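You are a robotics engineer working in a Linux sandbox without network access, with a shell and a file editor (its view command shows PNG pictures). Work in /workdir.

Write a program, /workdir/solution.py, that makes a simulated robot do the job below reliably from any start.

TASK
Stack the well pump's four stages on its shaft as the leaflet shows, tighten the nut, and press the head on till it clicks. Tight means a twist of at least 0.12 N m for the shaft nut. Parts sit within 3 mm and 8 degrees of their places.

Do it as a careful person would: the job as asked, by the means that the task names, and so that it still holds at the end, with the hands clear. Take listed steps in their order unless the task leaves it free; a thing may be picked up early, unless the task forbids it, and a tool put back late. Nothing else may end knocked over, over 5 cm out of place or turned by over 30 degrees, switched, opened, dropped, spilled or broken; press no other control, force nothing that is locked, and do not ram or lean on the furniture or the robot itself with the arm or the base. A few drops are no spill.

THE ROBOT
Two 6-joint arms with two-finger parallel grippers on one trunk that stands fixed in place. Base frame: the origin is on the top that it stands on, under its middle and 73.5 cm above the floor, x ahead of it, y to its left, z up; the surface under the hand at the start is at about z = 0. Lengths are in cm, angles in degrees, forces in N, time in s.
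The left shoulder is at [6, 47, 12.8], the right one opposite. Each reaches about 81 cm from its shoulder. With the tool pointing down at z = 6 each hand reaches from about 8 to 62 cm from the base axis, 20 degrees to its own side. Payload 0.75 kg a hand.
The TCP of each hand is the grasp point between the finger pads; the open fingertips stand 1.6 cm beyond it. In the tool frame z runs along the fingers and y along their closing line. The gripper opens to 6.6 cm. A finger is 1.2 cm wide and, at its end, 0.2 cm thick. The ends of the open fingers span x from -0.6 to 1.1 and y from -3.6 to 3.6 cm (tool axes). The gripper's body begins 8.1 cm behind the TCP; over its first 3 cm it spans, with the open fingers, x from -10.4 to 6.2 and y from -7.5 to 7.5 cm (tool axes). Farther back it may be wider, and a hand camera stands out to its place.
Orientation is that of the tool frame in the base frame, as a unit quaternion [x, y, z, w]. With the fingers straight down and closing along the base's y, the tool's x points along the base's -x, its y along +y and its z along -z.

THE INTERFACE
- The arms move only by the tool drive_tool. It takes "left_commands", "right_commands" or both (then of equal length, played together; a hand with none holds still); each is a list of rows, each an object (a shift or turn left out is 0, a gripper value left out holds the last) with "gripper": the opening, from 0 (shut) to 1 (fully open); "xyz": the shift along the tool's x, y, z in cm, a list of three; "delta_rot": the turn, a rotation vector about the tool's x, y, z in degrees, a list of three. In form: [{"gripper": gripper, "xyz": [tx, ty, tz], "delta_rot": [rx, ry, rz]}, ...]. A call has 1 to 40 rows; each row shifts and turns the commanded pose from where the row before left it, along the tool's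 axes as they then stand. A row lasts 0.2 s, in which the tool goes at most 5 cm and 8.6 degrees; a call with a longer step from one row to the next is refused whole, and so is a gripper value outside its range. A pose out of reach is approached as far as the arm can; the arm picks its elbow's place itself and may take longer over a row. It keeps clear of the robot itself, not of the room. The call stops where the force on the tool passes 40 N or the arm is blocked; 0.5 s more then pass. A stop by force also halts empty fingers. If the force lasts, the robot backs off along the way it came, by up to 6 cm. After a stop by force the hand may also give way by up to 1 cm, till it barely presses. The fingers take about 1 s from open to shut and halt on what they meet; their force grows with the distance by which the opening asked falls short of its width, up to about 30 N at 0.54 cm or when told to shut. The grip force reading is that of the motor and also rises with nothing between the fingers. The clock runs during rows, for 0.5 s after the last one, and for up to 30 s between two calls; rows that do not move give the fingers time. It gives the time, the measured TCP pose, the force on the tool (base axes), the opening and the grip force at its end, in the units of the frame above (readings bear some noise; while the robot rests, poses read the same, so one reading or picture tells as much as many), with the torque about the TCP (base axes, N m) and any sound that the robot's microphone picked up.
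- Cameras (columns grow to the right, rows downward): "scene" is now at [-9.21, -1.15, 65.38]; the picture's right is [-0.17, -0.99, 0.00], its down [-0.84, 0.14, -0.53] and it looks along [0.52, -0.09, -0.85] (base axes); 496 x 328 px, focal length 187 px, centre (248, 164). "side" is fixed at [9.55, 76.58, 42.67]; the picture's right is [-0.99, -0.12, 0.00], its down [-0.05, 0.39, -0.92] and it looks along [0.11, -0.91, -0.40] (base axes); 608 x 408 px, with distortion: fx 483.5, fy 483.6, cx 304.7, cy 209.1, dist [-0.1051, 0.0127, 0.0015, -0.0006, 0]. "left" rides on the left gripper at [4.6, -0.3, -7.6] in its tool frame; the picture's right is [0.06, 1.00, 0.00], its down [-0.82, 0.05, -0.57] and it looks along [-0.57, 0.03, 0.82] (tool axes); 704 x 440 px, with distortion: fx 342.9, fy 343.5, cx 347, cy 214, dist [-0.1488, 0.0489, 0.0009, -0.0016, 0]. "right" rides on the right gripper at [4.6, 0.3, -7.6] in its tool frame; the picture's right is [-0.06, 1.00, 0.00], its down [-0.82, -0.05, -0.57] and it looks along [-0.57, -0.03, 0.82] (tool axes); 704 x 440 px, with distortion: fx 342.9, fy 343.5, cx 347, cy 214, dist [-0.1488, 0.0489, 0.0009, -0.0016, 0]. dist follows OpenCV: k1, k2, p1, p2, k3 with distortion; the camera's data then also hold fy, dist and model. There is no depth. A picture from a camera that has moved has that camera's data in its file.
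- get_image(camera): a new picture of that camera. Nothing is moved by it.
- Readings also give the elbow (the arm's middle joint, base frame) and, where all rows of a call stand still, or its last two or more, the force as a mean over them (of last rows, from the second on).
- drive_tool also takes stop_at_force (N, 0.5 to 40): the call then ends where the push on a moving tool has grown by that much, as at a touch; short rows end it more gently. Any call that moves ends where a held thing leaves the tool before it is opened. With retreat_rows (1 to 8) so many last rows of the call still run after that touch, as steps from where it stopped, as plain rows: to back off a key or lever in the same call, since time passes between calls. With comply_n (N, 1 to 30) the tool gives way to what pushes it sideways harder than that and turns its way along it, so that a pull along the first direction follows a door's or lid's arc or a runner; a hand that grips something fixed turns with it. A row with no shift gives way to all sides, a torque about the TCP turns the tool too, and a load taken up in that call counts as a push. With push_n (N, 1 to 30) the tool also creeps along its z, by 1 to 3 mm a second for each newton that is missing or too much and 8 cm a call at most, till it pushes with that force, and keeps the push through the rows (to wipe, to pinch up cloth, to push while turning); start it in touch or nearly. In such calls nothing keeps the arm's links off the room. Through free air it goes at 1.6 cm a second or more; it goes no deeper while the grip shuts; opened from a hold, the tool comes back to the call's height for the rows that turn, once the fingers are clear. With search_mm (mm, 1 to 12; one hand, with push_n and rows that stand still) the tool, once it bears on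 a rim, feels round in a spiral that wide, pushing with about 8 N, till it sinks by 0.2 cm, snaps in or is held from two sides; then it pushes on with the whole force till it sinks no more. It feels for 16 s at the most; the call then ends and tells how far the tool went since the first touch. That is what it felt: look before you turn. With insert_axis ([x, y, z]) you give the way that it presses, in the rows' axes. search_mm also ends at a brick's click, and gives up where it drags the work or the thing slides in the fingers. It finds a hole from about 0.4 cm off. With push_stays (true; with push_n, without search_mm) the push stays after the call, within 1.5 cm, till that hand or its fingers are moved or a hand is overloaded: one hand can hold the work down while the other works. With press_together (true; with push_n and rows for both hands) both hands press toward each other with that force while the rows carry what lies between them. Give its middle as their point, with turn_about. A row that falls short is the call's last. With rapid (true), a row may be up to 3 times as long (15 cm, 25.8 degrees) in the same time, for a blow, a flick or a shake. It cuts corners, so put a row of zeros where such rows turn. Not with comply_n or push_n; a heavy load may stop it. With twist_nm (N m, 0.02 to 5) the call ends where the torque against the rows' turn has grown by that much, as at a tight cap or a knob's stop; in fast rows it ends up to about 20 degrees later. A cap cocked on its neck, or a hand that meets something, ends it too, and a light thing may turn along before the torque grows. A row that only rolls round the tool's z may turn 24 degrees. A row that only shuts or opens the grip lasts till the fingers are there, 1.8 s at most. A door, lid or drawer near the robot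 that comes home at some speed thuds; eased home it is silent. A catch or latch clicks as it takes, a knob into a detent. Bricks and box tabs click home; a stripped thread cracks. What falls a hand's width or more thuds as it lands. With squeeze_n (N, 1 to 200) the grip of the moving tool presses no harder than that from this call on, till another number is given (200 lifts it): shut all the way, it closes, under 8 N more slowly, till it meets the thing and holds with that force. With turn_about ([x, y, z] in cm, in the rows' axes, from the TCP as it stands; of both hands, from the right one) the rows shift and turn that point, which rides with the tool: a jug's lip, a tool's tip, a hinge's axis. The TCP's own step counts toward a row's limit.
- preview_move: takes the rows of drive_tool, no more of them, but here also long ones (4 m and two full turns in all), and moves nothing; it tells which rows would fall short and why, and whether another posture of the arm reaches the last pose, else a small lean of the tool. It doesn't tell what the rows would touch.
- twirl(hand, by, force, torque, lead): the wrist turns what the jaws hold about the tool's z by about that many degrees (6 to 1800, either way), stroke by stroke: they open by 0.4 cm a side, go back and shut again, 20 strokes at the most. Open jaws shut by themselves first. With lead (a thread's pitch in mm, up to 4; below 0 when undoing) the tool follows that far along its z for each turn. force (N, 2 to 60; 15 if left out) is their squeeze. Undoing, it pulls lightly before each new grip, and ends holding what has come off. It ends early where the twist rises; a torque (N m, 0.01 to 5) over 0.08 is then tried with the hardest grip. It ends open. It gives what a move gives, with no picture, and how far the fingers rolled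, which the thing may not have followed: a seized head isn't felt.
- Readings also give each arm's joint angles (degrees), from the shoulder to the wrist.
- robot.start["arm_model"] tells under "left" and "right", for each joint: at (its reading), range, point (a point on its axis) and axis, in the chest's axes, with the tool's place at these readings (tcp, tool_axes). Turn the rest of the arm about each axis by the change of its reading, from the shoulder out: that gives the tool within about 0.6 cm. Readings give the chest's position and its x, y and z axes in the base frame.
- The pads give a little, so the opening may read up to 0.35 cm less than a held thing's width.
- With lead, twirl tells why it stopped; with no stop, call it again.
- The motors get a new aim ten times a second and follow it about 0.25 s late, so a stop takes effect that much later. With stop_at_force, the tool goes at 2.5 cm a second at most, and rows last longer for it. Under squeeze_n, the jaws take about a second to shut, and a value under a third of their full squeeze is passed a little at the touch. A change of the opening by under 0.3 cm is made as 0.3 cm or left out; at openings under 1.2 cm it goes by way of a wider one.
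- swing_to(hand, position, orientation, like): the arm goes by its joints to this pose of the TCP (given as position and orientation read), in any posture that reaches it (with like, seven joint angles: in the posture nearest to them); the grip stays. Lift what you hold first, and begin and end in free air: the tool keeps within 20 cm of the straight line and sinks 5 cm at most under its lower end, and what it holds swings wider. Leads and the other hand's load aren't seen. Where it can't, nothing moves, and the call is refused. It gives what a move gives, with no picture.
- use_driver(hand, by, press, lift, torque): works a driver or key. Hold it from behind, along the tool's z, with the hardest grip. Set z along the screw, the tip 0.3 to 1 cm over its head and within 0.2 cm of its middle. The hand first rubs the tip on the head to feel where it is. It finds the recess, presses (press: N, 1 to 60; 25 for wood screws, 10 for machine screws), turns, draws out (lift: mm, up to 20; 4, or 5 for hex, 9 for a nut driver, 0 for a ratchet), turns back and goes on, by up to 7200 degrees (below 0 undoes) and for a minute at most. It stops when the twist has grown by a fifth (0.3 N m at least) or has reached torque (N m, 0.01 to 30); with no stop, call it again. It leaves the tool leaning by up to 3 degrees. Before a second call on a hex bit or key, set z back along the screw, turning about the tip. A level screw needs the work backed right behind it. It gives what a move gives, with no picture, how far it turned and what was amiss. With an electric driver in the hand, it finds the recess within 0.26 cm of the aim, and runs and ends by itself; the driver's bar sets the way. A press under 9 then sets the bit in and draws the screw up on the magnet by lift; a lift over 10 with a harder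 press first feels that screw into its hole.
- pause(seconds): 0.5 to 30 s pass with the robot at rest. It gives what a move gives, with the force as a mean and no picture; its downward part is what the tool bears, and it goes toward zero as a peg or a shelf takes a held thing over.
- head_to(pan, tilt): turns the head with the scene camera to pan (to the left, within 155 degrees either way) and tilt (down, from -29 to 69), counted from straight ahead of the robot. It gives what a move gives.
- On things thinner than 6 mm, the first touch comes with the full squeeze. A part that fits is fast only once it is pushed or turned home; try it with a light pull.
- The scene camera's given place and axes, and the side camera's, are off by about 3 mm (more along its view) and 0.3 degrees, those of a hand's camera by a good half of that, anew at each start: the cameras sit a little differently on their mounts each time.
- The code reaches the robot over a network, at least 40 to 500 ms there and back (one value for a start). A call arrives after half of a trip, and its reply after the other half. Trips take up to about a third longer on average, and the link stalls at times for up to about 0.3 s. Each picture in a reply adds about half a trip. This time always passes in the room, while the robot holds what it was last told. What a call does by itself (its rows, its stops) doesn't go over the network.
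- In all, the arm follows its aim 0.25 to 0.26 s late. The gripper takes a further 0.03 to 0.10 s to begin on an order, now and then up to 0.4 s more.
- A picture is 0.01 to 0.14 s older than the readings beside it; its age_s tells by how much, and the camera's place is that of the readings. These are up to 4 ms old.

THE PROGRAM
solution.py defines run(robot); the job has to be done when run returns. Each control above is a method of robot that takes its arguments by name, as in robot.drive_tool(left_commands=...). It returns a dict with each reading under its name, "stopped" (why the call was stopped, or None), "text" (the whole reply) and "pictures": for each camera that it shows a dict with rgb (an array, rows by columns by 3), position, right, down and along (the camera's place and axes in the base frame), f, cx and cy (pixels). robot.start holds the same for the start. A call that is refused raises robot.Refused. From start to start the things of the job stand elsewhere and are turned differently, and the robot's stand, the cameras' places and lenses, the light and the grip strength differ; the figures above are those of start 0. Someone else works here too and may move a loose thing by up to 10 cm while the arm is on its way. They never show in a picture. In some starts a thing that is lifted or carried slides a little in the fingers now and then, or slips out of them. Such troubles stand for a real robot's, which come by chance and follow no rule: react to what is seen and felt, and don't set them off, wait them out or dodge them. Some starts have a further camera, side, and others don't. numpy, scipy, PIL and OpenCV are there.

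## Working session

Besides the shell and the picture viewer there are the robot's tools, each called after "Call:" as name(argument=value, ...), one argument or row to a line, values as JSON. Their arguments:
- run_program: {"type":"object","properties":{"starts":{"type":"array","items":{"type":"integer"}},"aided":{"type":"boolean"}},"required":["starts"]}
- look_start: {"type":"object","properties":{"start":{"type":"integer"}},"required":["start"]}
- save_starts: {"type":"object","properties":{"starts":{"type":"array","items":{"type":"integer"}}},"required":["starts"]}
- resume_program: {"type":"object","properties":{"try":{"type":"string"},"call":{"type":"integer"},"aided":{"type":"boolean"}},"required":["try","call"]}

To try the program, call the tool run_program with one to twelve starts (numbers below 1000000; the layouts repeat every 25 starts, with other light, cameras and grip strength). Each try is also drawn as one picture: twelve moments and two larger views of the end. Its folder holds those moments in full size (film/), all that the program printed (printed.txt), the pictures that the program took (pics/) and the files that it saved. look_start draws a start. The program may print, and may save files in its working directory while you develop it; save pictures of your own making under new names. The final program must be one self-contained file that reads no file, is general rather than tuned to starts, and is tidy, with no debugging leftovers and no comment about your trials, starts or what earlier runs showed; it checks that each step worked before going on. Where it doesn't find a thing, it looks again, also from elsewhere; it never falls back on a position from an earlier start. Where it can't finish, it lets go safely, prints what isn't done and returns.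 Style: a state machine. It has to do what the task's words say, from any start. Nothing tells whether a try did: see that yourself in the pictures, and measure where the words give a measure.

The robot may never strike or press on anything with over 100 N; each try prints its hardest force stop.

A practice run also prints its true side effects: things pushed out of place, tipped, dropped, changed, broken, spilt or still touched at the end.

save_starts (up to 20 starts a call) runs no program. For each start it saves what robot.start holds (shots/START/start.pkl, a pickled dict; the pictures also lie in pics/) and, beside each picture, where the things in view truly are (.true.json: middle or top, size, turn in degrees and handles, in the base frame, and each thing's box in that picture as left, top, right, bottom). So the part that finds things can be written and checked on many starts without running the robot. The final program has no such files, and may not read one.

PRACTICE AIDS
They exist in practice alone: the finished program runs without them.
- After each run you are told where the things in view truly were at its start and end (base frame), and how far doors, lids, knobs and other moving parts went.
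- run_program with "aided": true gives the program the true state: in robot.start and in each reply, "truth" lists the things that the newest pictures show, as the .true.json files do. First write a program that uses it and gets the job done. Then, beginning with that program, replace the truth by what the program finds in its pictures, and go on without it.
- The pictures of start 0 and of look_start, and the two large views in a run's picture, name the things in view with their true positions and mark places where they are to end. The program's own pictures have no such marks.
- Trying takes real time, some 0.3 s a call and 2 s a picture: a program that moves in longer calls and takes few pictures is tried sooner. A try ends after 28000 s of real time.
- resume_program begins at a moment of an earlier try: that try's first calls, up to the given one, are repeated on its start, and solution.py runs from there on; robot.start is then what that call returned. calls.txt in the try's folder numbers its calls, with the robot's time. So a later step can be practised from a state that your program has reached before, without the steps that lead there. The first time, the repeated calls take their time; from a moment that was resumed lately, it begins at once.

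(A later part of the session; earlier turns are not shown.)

```bash
cd /workdir && ls && wc -l src/* && cat build.sh
```

```text
an3.py
an3_1.pkl
an3_4.pkl
an3_6.pkl
an4.py
ba0.pkl
ba0.py
ba1.pkl
ba1.py
ba2.py
ba3.py
build.sh
chk.py
col.pkl
col2.pkl
cov.py
cov2.py
d1.txt
d2.txt
dbg.py
det0.py
det1.py
det2.py
det3.py
dev
dry.py
ds.pkl
ds.py
e1.py
e2.py
e3.py
e4.py
e5.py
e6.py
ed.py
env.py
ev.pkl
ev.py
ev2.py
ev3.pkl
ev3.py
fake.py
fing.py
fing2.py
fr.py
fr2.py
g1.py
g2.py
g3.py
g4.py
kin.py
lf.py
m_scene.png
m_side.png
ortho.py
pics
q1.py
q10.py
q11.py
q12.py
q13.py
q14.py
q15.py
q16.py
q17.py
q18.py
q19.py
q2.py
q20.py
q21.py
q22.py
q23.py
q24.py
q25.py
q26.py
q3.py
q4.py
q5.pkl
q5.py
q6.py
q7.py
q8.py
q9.py
res.sh
runs
shots
solution.py
src
src_023
src_024
src_028
src_029
start0
sv.py
t1.py
t2.py
t_cal.py
t_plan.py
tools.py
tr.py
v.png
v2.png
vis0.py
  174 src/10_basics.py
  117 src/20_view.py
  311 src/30_arm.py
  220 src/40_pump.py
  183 src/50_parts.py
  186 src/60_room.py
  152 src/70_search.py
  567 src/80_job.py
 1910 total
#!/bin/bash
cd /workdir; cat src/*.py "$@" > solution.py; python3 -c "import ast;ast.parse(open('solution.py').read())"; wc -l solution.py
```

```bash
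cd /workdir && cat src/10_basics* src/20_view* src/30_arm*
```

```text
"""Builds the four-stage well pump: stacks the parts, tightens the nut, presses the head on.

Lengths are in cm and angles in radians unless a name says otherwise.  The world frame is the
base frame as tied to the pump: each arm is calibrated against the pump with its own camera.
"""
from contextlib import suppress
from dataclasses import dataclass, field, replace
from functools import lru_cache

import cv2
import numpy as np
from scipy.spatial.transform import Rotation

DEG = np.pi / 180
UP = np.array([0.0, 0.0, 1.0])


class Trouble(Exception):
    """A step did not work."""


class Stopped(Trouble):
    """The robot ended a move early."""


# ---------------------------------------------------------------- geometry

def vec(*values):
    return np.array(values, float)


def unit(v):
    return v / np.maximum(np.linalg.norm(v, axis=-1, keepdims=True), 1e-12)


def dist(a, b):
    return float(np.linalg.norm(np.subtract(a, b)))


def wrap(angle, period=2 * np.pi):
    return (angle + period / 2) % period - period / 2


def rot_x(a):
    return np.array([[1, 0, 0], [0, np.cos(a), -np.sin(a)], [0, np.sin(a), np.cos(a)]])


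def rot_y(a):
    return np.array([[np.cos(a), 0, np.sin(a)], [0, 1, 0], [-np.sin(a), 0, np.cos(a)]])


def rot_z(a):
    return np.array([[np.cos(a), -np.sin(a), 0], [np.sin(a), np.cos(a), 0], [0, 0, 1]])


def rot(v):
    return cv2.Rodrigues(np.asarray(v, float))[0]


def rot_vector(R):
    return Rotation.from_matrix(R).as_rotvec()


def turn_onto(a, b):
    """The least rotation that takes direction a to direction b."""
    axis = np.cross(a, b)
    return rot(unit(axis) * np.arctan2(np.linalg.norm(axis), a @ b))


def heading_of(v):
    return float(np.arctan2(v[1], v[0]))


def hand_axes(heading, tilt):
    """Tool axes with the fingers pointing down and leaning by `tilt` toward `heading`."""
    return rot_z(heading) @ rot_y(np.pi - tilt)


@dataclass
class Pose:
    p: np.ndarray
    R: np.ndarray = field(default_factory=lambda: np.eye(3))

    def __mul__(self, other):
        return Pose(self.p + self.R @ other.p, self.R @ other.R)

    def __call__(self, points):
        return np.asarray(points, float) @ self.R.T + self.p

    @property
    def inverse(self):
        return Pose(-self.R.T @ self.p, self.R.T)

    @property
    def axis(self):
        return self.R[:, 2]

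    def shifted(self, by):
        return Pose(self.p + by, self.R)

    def nudged(self, x):
        """Shifted by x[:3] and turned by x[3:6], both in the axes of the outer frame."""
        return Pose(self.p + x[:3], rot(x[3:6]) @ self.R)

    def offset_from(self, other):
        return np.r_[self.p - other.p, rot_vector(self.R @ other.R.T)]


def turn_between(a, b):
    return np.arccos(np.clip((np.sum(a.R * b.R) - 1) / 2, -1, 1))


def jacobian(function, x, step=1e-5):
    y = function(x)
    return y, np.stack([(function(x + step * e) - y) / step for e in np.eye(len(x))], -1)


def level_shifts(reach, step):
    """Horizontal shifts on a grid within a circle."""
    steps = step * np.arange(-int(reach / step), int(reach / step) + 1)
    shifts = np.stack(np.meshgrid(steps, steps, [0]), -1).reshape(-1, 3)
    return shifts[np.linalg.norm(shifts, axis=1) <= reach]


# Outlines are arrays [n, 2, 3]: a point on an edge and a second one just along that edge.

def arc(radius, z, count=36, middle=0.0, span=2 * np.pi, centre=(0, 0)):
    a = middle + span * ((np.arange(count) + 0.5) / count - 0.5)
    a = np.stack([a, a + 0.01], 1)
    return np.stack([centre[0] + radius * np.cos(a), centre[1] + radius * np.sin(a), z + 0 * a], -1)


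def line(a, b, count=12):
    t = (np.arange(count) + 0.5) / count
    return np.asarray(a, float) + np.stack([t, t + 1e-3], 1)[..., None] * np.subtract(b, a)


def hexagon(flats, z, count=6):
    """A hexagon with a corner on the x axis; the ends of its sides are left out."""
    c = [rot_z(k * 60 * DEG) @ vec(flats / np.sqrt(3), 0, z) for k in range(7)]
    return np.concatenate([line(0.9 * a + 0.1 * b, 0.1 * a + 0.9 * b, count) for a, b in zip(c, c[1:])])


def flanks(radius, low, high, eye, count=8):
    """The two straight sides of a cylinder round the z axis, as seen from `eye`."""
    spread = np.arccos(min(radius / max(np.hypot(*eye[:2]), 1e-6), 1))
    feet = [rot_z(heading_of(eye) + s * spread) @ vec(radius, 0, 0) for s in (-1, 1)]
    return np.concatenate([line(f + low * UP, f + high * UP, count) for f in feet])


def cylinder(radius, low, high, centre=(0, 0)):
    """Points round the two ends of an upright cylinder."""
    return np.concatenate([arc(radius, z, 16, centre=centre)[:, 0] for z in (low, high)])


def unhidden(edges, eye, cylinders):
    """An outline without what some cylinders (radius, low, high) round the z axis hide from `eye`."""
    for shape in cylinders:
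        edges = edges[~behind_cylinder(edges[:, 0], eye, *shape)]
    return edges


def behind_cylinder(points, eye, radius, low, high):
    """Which points a cylinder round the z axis hides from `eye`."""
    ray = eye - points
    a = np.maximum((ray[:, :2] ** 2).sum(1), 1e-9)
    b = (ray[:, :2] * points[:, :2]).sum(1) / a
    root = b * b - ((points[:, :2] ** 2).sum(1) - radius ** 2) / a
    half = np.sqrt(np.maximum(root, 0))
    caps = (vec(low, high)[:, None] - points[:, 2]) / np.where(np.abs(ray[:, 2]) < 1e-6, 1e-6, ray[:, 2])
    enter = np.maximum(np.maximum(-b - half, caps.min(0)), 0.01)
    return (root > 0) & (enter < np.minimum(np.minimum(-b + half, caps.max(0)), 1))


# ---------------------------------------------------------------- pictures

@dataclass
class Fit:
    x: np.ndarray
    information: np.ndarray
    support: float          # share of the visible outline that lies on an edge
    seen: int               # number of outline points in view


class View:
    """A picture with its lens and its camera's pose; measures outlines against its edges."""

    def __init__(self, picture, pose=None, tint=1.0):
        self.rgb = np.asarray(picture["rgb"])
        self.focal = vec(picture["f"], picture.get("fy", picture["f"]))
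        self.centre = vec(picture["cx"], picture["cy"])
        self.lens = np.asarray(picture.get("dist", np.zeros(5)), float)
        axes = np.array([picture["right"], picture["down"], picture["along"]], float).T
        self.pose = pose or Pose(np.array(picture["position"], float), axes)
        self.open = np.zeros(self.rgb.shape[:2], np.float32)
        self.open[3:-3, 3:-3] = 1
        self.light = self.rgb * np.float32(0.65 / tint / np.percentile(self.rgb.max(2), 90))
        self.slopes = {}

    def pixels(self, points):
        """Pixels of points given in the camera's frame."""
        depth = np.maximum(points[..., 2], 1e-3)
        x, y = np.clip(points[..., 0] / depth, -2, 2), np.clip(points[..., 1] / depth, -2, 2)
        k, rr = self.lens, x * x + y * y
        gain = 1 + rr * (k[0] + rr * (k[1] + rr * k[4]))
        return np.stack([x * gain + 2 * k[2] * x * y + k[3] * (rr + 2 * x * x),
                         y * gain + k[2] * (rr + 2 * y * y) + 2 * k[3] * x * y], -1) * self.focal + self.centre

    def project(self, points):
        return self.pixels(self.pose.inverse(points))

    def ground(self, pixels, z):
        """The world points at height z that these pixels show."""
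        matrix = np.array([[self.focal[0], 0, self.centre[0]], [0, self.focal[1], self.centre[1]], [0, 0, 1]])
        flat = cv2.undistortPoints(np.reshape(pixels, (-1, 1, 2)).astype(float), matrix, self.lens)[:, 0]
        rays = np.c_[flat, np.ones(len(flat))] @ self.pose.R.T
        return self.pose.p + rays * ((z - self.pose.p[2]) / np.minimum(rays[:, 2:], -1e-3))

    @staticmethod
    def sample(image, pixels):
        shape = pixels.shape[:-1]
        where = pixels.reshape(shape[0], -1, 2).astype(np.float32)
        return cv2.remap(image, where, None, cv2.INTER_LINEAR).reshape(shape + image.shape[2:])

    def shows(self, pixels):
        return self.sample(self.open, pixels) > 0.99

    def mask(self, points):
        """Leaves out what lies within the hull of some world points."""
        local = self.pose.inverse(points)
        if np.any(local[:, 2] > 1):
            cv2.fillConvexPoly(self.open, cv2.convexHull(self.pixels(local[local[:, 2] > 1]).round().astype(np.int32)), 0)

    def slope(self, pixels, blur):
        """Colour gradients along x and y, and the gain that evens out dark and bright places."""
        if blur not in self.slopes:
            soft = cv2.GaussianBlur(self.light, (0, 0), blur)
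            self.slopes[blur] = [cv2.Scharr(soft, -1, 1, 0), cv2.Scharr(soft, -1, 0, 1),
                                 np.float32(np.hypot(blur, 1) / 80) / np.sqrt(soft.mean(2) + 0.01)]
        return [self.sample(g, pixels) for g in self.slopes[blur]]

    @staticmethod
    def normals(pixels):
        return unit(pixels[..., 1, :] - pixels[..., 0, :])[..., ::-1] * vec(1, -1)

    def match(self, outlines, blur=1.5, scale=0.02):
        """How well each of many outlines [m, n, 2, 3] (camera frame) lies along edges, 0 to 1."""
        scores = []
        for first in range(0, len(outlines), 2000):
            pixels = self.pixels(outlines[first:first + 2000].astype(np.float32))
            n, at = self.normals(pixels).astype(np.float32), pixels[..., 0, :]
            gx, gy, gain = self.slope(at, blur)
            across = gain * np.linalg.norm(gx * n[..., :1] + gy * n[..., 1:], axis=-1)
            along = gain * np.linalg.norm(gx * n[..., 1:] - gy * n[..., :1], axis=-1)
            visible = self.shows(at)
            value = np.maximum(across - along, 0) / (across + scale) * visible
            scores.append(value.sum(1) / np.maximum(visible.sum(1), 0.6 * visible.shape[1]))
        return np.concatenate(scores)

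    def nearest_edges(self, at, n, reach):
        """Distance along n to the best edge within reach, and that edge's strength."""
        t = np.arange(-reach - 1, reach + 1.01, 0.5)
        gx, gy, gain = self.slope(at[:, None] + t[:, None] * n[:, None], 0.7)
        s = np.linalg.norm(gx * n[:, None, :1] + gy * n[:, None, 1:], axis=-1)
        peaks = np.zeros_like(s)
        peaks[:, 2:-2] = (gain * s)[:, 2:-2] * (s[:, 2:-2] >= s[:, 1:-3]) * (s[:, 2:-2] > s[:, 3:-1])
        best = np.clip(np.argmax(peaks * np.exp(-(t / reach) ** 2), 1), 2, len(t) - 3)
        rows = np.arange(len(at))
        a, b, c = s[rows, best - 2], s[rows, best], s[rows, best + 2]
        return t[best] + np.clip(0.5 * (a - c) / np.minimum(a - 2 * b + c, -1e-6), -0.5, 0.5), peaks[rows, best]

    def fit(self, outline, x, spread, reaches=(4, 3, 2, 2, 1.5), faint=0.01):
        """Moves outline(x) (camera frame) onto the edges; x is expected within `spread` of zero."""
        x, prior = np.array(x, float), np.diag(np.asarray(spread, float) ** -2)
        for reach in reaches:
            pixels = self.pixels(outline(x))
            at, n = pixels[:, 0], self.normals(pixels)
            visible = self.shows(at)
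            gap, strength = self.nearest_edges(at, n, reach)
            _, J = jacobian(lambda z: (self.pixels(outline(z)[:, 0]) * n).sum(1), x)
            trust = visible * (strength > faint) * strength / (strength + faint) / 0.5 ** 2
            step = np.zeros(len(x))
            for width in (reach / 2, reach / 4, reach / 4):
                weight = trust / (1 + ((gap - J @ step) / width) ** 2) ** 1.5
                information = J.T @ (J * weight[:, None])
                step = np.linalg.solve(information + prior, J.T @ (weight * gap) - prior @ x)
            x += step
        hits = (trust > 0) & (np.abs(gap - J @ step) < 0.7)
        return Fit(x, information, hits.sum() / max(visible.sum(), 1), int(visible.sum()))


# ---------------------------------------------------------------- arms

UPPER_ARM, FOREARM, HAND = 30.585, 30.0, 19.97
UPPER_ARM_LEAN = 11.227 * DEG
STRETCH = 59.7                  # farthest that the wrist is taken from the shoulder
JAW = 6.6                       # widest opening
PAD = vec(0.31, 0, 1.6)         # the point between the fingertips, in the tool frame
TOOL_IN_WRIST = np.array([[0.0, 0, 1], [0, 1, 0], [-1, 0, 0]])
STIFFNESS = vec(43, 265, 227, 10.4, 37, 10.4)       # of the joints, N m per radian
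LIMITS = DEG * np.array([[-170, -95, 12, -160, 10, -165], [170, 66, 162, 160, 121, 165]])
# A finger in the tool frame, y counted from its inner face: the two corners of its end,
# a point up its far edge and two points on its outer contour.
FINGER = np.array([[0.757, 0, 1.6], [-0.138, 0, 1.6], [-1.789, 0.458, -2.899],
                   [0.853, 0.276, 1.495], [1.561, 1.753, -2.0]])
CAMERA_IN_TOOL = {"left": Pose(vec(4.65, -0.30, -7.62), rot(DEG * vec(-28.1, -26.42, 83.6))),
                  "right": Pose(vec(4.61, 0.31, -7.58), rot(DEG * vec(-26.9, -28.5, 90.2)))}
# Expected size of an arm's errors: joint zeros, shift of the arm, shift and turn of its camera.
ERROR_SPREAD = np.r_[DEG * vec(2, 0.5, 0.5, 3, 3, 3), [1.2] * 3, [0.16] * 3, [0.16 * DEG] * 3]


def finger_points(opening, side):
    return (FINGER + vec(0, opening / 2, 0)) * vec(1, side, 1)


class Arm:
    """Kinematics, calibration and motion of one arm.

    Joint vectors are the motors' angles, signed alike for both arms; poses are true poses.
    """

    def __init__(self, robot, side):
        self.robot, self.side = robot, side
        model = robot.start["arm_model"][side]
        self.sign = np.sign(model["axis"][0][2])
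        self.shoulder = np.add(model["point"][1], robot.start["chest position"]).round(1)
        self.errors = np.zeros(len(ERROR_SPREAD))
        self.sightings = []
        self.finger_fit = None
        self.tint = np.ones(3)              # how its camera shows grey
        self.heard = ""                     # sounds since they were last cleared
        self.read(robot.start)
        self.aim = self.joints.copy()       # where the motors are told to be
        self.target = self.joints.copy()    # where the last move was meant to end
        self.bias = np.zeros(6)             # learnt correction of the aim's lead

    # -- kinematics

    def chain(self, q):
        """Elbow, wrist and tool pose of an arm without errors."""
        base = rot_z(q[0])
        elbow = self.shoulder + base @ rot_y(q[1] + UPPER_ARM_LEAN) @ (UPPER_ARM * UP)
        fore = base @ rot_y(q[1] + q[2] - np.pi / 2)
        wrist = elbow + FOREARM * fore[:, 0]
        R = fore @ rot_x(q[3]) @ rot_y(q[4]) @ rot_x(q[5]) @ TOOL_IN_WRIST
        return elbow, wrist, Pose(wrist + HAND * R[:, 2], R)

    def tool_at(self, q, errors=None):
        errors = self.errors if errors is None else errors
        return self.chain(q + errors[:6])[2].shifted(errors[6:9])

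    def camera_mount(self, errors=None):
        return CAMERA_IN_TOOL[self.side].nudged((self.errors if errors is None else errors)[9:])

    def camera_at(self, q, errors=None):
        return self.tool_at(q, errors) * self.camera_mount(errors)

    def solve(self, pose, spare=0.0):
        """Joints that bring the tool to a pose, or None."""
        wrist = pose.p - self.errors[6:9] - HAND * pose.axis - self.shoulder
        reach = np.linalg.norm(wrist)
        if not 14 < reach < STRETCH - spare or np.hypot(*wrist[:2]) < 10:
            return None
        lean = np.arctan2(np.hypot(*wrist[:2]), wrist[2])
        inner = np.arccos((reach ** 2 + UPPER_ARM ** 2 - FOREARM ** 2) / (2 * reach * UPPER_ARM))
        bend = np.arccos((reach ** 2 - UPPER_ARM ** 2 - FOREARM ** 2) / (2 * UPPER_ARM * FOREARM))
        q = [heading_of(wrist), lean - inner - UPPER_ARM_LEAN, bend + UPPER_ARM_LEAN]
        M = (rot_z(q[0]) @ rot_y(q[1] + q[2] - np.pi / 2)).T @ pose.R @ TOOL_IN_WRIST.T
        q += [np.arctan2(M[1, 0], -M[2, 0]), np.arccos(np.clip(M[0, 0], -1, 1)), np.arctan2(M[0, 1], M[0, 2])]
        q = np.array(q) - self.errors[:6]
        return q if np.all((LIMITS[0] < q) & (q < LIMITS[1])) else None

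    def raised(self, q, height):
        """The same posture with the tool up at a height: lifted straight, or else from the shoulder."""
        tool = self.tool_at(q)
        rise = max(height - tool.p[2], 0)
        lifted = self.solve(tool.shifted(rise * UP))
        return lifted if lifted is not None else q - vec(0, rise / dist(tool.p[:2], self.shoulder[:2]), 0, 0, 0, 0)

    def bearing(self, point):
        return heading_of(np.subtract(point[:2], self.shoulder[:2]))

    @property
    def tool(self):
        return self.tool_at(self.joints)

    # -- readings

    def read(self, reply):
        """Takes in a reply; the finer pose reading sharpens the rounded joint angles."""
        self.reply = reply
        q = DEG * np.array(reply[self.side + "_joint angles"])[[0, 1, 3, 4, 5, 6]]
        q[[0, 3, 5]] *= self.sign
        told = Pose(np.array(reply[self.side + "_position"], float),
                    Rotation.from_quat(reply[self.side + "_orientation"]).as_matrix())
        scale = np.r_[[0.008] * 3, [0.0007] * 3]
        miss, J = jacobian(lambda z: self.chain(z)[2].offset_from(told) / scale, q)
        self.joints = q - np.linalg.solve(J.T @ J + np.eye(6) / 0.0006 ** 2, J.T @ miss)
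        self.opening = reply[self.side + "_gripper_width"]
        self.twist = -np.dot(reply[self.side + "_moment"], told.axis)      # against a right-hand roll, N m
        self.heard += str(reply.get("heard") or "")
        return reply

    @property
    def clicked(self):
        return "snap" in self.heard or "click" in self.heard

    def look(self):
        """A picture from the hand's camera with the fingers masked out."""
        reply = self.robot.get_image(camera=self.side)
        if self.side + "_position" in reply:
            self.read(reply)
        view = View(reply["pictures"][self.side], self.camera_at(self.joints), self.tint)
        view.joints, view.opening = self.joints.copy(), self.opening
        if self.finger_fit:
            self.mask_fingers(view)
        return view

    def mask_fingers(self, view):
        height, width = view.open.shape
        for side in (-1, 1):
            near, far, up, tip, back = finger_points(view.opening, side)
            contour = np.r_[np.linspace(back, tip, 6), [near], np.linspace(far, far + 1.4 * (up - far), 8)]
            pixels = view.pixels(self.camera_mount().inverse(contour))
            rim = width * (0.5 + side)
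            shape = np.r_[[[rim, pixels[0, 1]]], pixels, [[pixels[-1, 0], height], [rim, height]]].round()
            cv2.fillPoly(view.open, [shape.astype(np.int32)], 0)
            cv2.polylines(view.open, [shape.astype(np.int32)], True, 0, 7)
        if view.opening < 4.5:
            view.open[int(0.8 * height):] = 0

    # -- calibration

    def find_fingers(self, view):
        """Measures where the camera sits on the hand from the edges of the fingers."""
        edges = []
        for side in (-1, 1):
            near, far, up, tip, back = finger_points(view.opening, side)
            for a, b, count in ((near, far, 12), (far, up, 20), (tip, back, 16)):
                edges.append(line(a + 0.15 * unit(b - a), b - 0.1 * unit(b - a), count))
        edges, mount = np.concatenate(edges), CAMERA_IN_TOOL[self.side]
        steps = np.linspace(-0.5, 0.5, 11)
        shifts = np.stack(np.meshgrid(steps, steps, steps), -1).reshape(-1, 3)
        best = shifts[np.argmax(view.match(mount.inverse(edges - shifts[:, None, None]), 2.5, 0.1))]
        fit = view.fit(lambda x: mount.nudged(x).inverse(edges), np.r_[best, 0, 0, 0], ERROR_SPREAD[9:],
                       (6, 4, 3, 2, 2), faint=0.03)
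        if fit.support > 0.7:
            self.finger_fit = fit
            self.errors[9:] = fit.x
            view.pose = self.camera_at(view.joints)
            self.mask_fingers(view)

    def learn(self, view, camera, information):
        """Adds a measured camera pose and fits the arm's errors to all measured so far."""
        own_error = np.diag(np.r_[[0.025] * 3, [0.04 * DEG] * 3] ** 2)
        weight = np.linalg.inv(np.linalg.inv(information + 1e-4 * np.eye(6)) + own_error)
        self.sightings = self.sightings[:10] + self.sightings[10:][-9:] + [(view.joints, camera, weight)]
        for _ in range(3):
            H, b = np.diag(ERROR_SPREAD ** -2), -self.errors / ERROR_SPREAD ** 2
            H[9:, 9:] += self.finger_fit.information
            b[9:] += self.finger_fit.information @ (self.finger_fit.x - self.errors[9:])
            terms = [(*jacobian(lambda e: self.camera_at(q, e).offset_from(seen), self.errors), w)
                     for q, seen, w in self.sightings]
            step = np.zeros(len(b))
            for limit in (1e9, 100, 30):
                trust = [1 / (1 + (m + J @ step) @ w @ (m + J @ step) / limit) for m, J, w in terms]
                step = np.linalg.solve(H + sum(t * J.T @ w @ J for t, (m, J, w) in zip(trust, terms)),
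                                       b - sum(t * J.T @ w @ m for t, (m, J, w) in zip(trust, terms)))
            self.errors = self.errors + step
            if np.abs(step / ERROR_SPREAD).max() < 0.2:
                break

    # -- motion

    def lead(self, q, way):
        """By how much the aim has to lead the joints: against gravity and, going `way`, friction."""
        reach = dist(self.chain(q)[2].p[:2], self.shoulder[:2])
        sag = vec(0, -0.0195 * reach, -0.45, 0, 0, 0)
        friction = vec(0.12, 0.011 * reach, 0.25, 0.1, 0.08, 0.08)
        return DEG * (sag + way * friction) + self.bias

    def drive(self, aims, jaws=None, **options):
        """Plays joint aims, one a row.  `jaws` is one opening in cm, or one for each row."""
        jaws = jaws if np.ndim(jaws) else [jaws] * len(aims)
        for first in range(0, len(aims), 40):
            rows, last = [], self.chain(self.aim)[2]
            for aim, opening in zip(aims[first:first + 40], jaws[first:first + 40]):
                pose = self.chain(aim)[2]
                step = last.inverse * pose
                rows.append({"xyz": step.p.round(5).tolist(),
                             "delta_rot": (rot_vector(step.R) / DEG).round(5).tolist()})
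                if opening is not None:
                    rows[-1]["gripper"] = float(np.clip(opening / JAW, 0, 1))
                last = pose
            self.read(self.robot.drive_tool(**{self.side + "_commands": rows}, **options))
            self.aim = aim.copy()
            if self.reply["stopped"]:
                why = self.reply["stopped"]
                self.rest()
                raise Stopped(f"the {self.side} arm was stopped: {why}")
        return self.reply

    def rest(self):
        """Sets the aim to where the arm is, so that both sides agree on it again."""
        aim = self.joints + self.lead(self.joints, 0)
        pose = self.chain(aim)[2]
        try:
            self.read(self.robot.swing_to(hand=self.side, position=pose.p.tolist(),
                                          orientation=Rotation.from_matrix(pose.R).as_quat().tolist()))
            self.aim = aim
        except self.robot.Refused:
            self.aim = self.joints.copy()

    def rows_along(self, aims, pace):
        """Row-sized steps through joint aims, easing in and out; pace 1 is the fastest."""
        fine = np.concatenate([np.linspace(a, b, 9)[1:] for a, b in zip([self.aim] + aims, aims)])
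        fine = np.r_[[self.aim], fine]
        poses = [self.chain(q)[2] for q in fine]
        moves = np.array([b.offset_from(a) for a, b in zip(poses, poses[1:])])
        cost = np.max([np.linalg.norm(moves[:, :3], axis=1) / 4.2, np.linalg.norm(moves[:, 3:], axis=1) / (7.6 * DEG),
                       np.abs(np.diff(fine, axis=0)).max(1) / (11 * DEG)], 0) / pace
        along = np.r_[0, np.cumsum(cost + 1e-9)]
        speeds = np.ones(int(along[-1]) + 1)
        if along[-1] > 1:
            speeds = np.r_[0.4, speeds, 0.5, 0.15]
        marks = np.cumsum(speeds) / speeds.sum() * along[-1]
        return list(np.stack([np.interp(marks, along, column) for column in fine.T], 1))

    def follow(self, path, pace=1.0, jaws=None, still=1, **options):
        """Moves through joint waypoints."""
        aims, way, last = [], np.zeros(6), self.joints
        for q in path:
            moving = np.abs(q - last) > 0.04 * DEG
            way, last = np.where(moving, np.sign(q - last), way), np.where(moving, q, last)
            aims.append(q + self.lead(q, way))
        self.target = path[-1]
        rows = self.rows_along(aims, pace)
        return self.drive(rows + [rows[-1]] * still, jaws, **options)

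    def straight(self, start, goal, spacing=0.7):
        """Joint waypoints along a straight move."""
        move = goal.offset_from(start)
        count = int(np.linalg.norm(move[:3]) / spacing + np.linalg.norm(move[3:]) / (6 * DEG)) + 1
        return self.through([start.nudged(move * (k + 1) / count) for k in range(count)])

    def through(self, poses):
        path = [self.solve(pose, spare=-0.6) for pose in poses]
        if any(q is None for q in path):
            raise Trouble(f"a pose is out of the {self.side} arm's reach")
        return path

    def glide(self, *poses, pace=0.3, **options):
        """Moves in straight lines through poses."""
        path = [q for a, b in zip((self.tool,) + poses, poses) for q in self.straight(a, b)]
        return self.follow(path, pace, **options)

    def trim(self):
        """Learns from the last move, made in free air, what lead the joints need."""
        miss = self.target - self.joints
        if np.abs(miss).max() > 4 * DEG:
            self.bias[:] = 0
            self.rest()
            raise Trouble(f"the {self.side} arm did not get where it was sent")
        self.bias = np.clip(self.bias + 0.5 * miss, -2 * DEG, 2 * DEG)

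    def settle(self, goal, point, across, height=0.15, tries=8):
        """Corrects the arm till a point of the tool is within `across` and `height` of its goal."""
        def miss(q):
            tool = self.tool_at(q)
            return np.r_[(tool(point) - goal(point)) / vec(across, across, height),
                         rot_vector(tool.R @ goal.R.T) / (1.2 * DEG)]
        for _ in range(tries):
            error, J = jacobian(miss, self.joints)
            if max(np.hypot(*error[:2]), abs(error[2]), np.linalg.norm(error[3:])) < 1:
                return True
            step = -np.linalg.solve(J.T @ J + np.diag((DEG * vec(1, 1, 1, 4, 4, 4)) ** -2), J.T @ error)
            self.follow([self.joints + step], 0.5)
            self.trim()
        return False

    def push(self, q, point, force):
        """From the posture q, leans on what a point of the tool touches with a force (N, world axes)."""
        _, J = jacobian(lambda z: self.tool_at(z)(point), q)
        give = J.T @ force / 100 / STIFFNESS
        rows = self.rows_along([q + self.lead(q, np.sign(give)) + give], 0.15)
        return self.drive(rows + [rows[-1]] * 3)

    def roll(self, angle, pace, jaws, twist=None):
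        """Sets the jaws, then rolls the hand about its own axis; False if a twist (N m) ends that early."""
        rolls = np.linspace(0, angle, int(abs(angle) / (pace * 23 * DEG)) + 2)
        try:
            self.drive([self.aim + vec(0, 0, 0, 0, 0, a) for a in rolls], jaws, **({"twist_nm": twist} if twist else {}))
        except Stopped as stop:
            if "torque" not in str(stop):
                raise
            return False
        return True

    def set_jaws(self, opening, still=0, **options):
        return self.drive([self.aim] * (1 + still), opening, **options)
```

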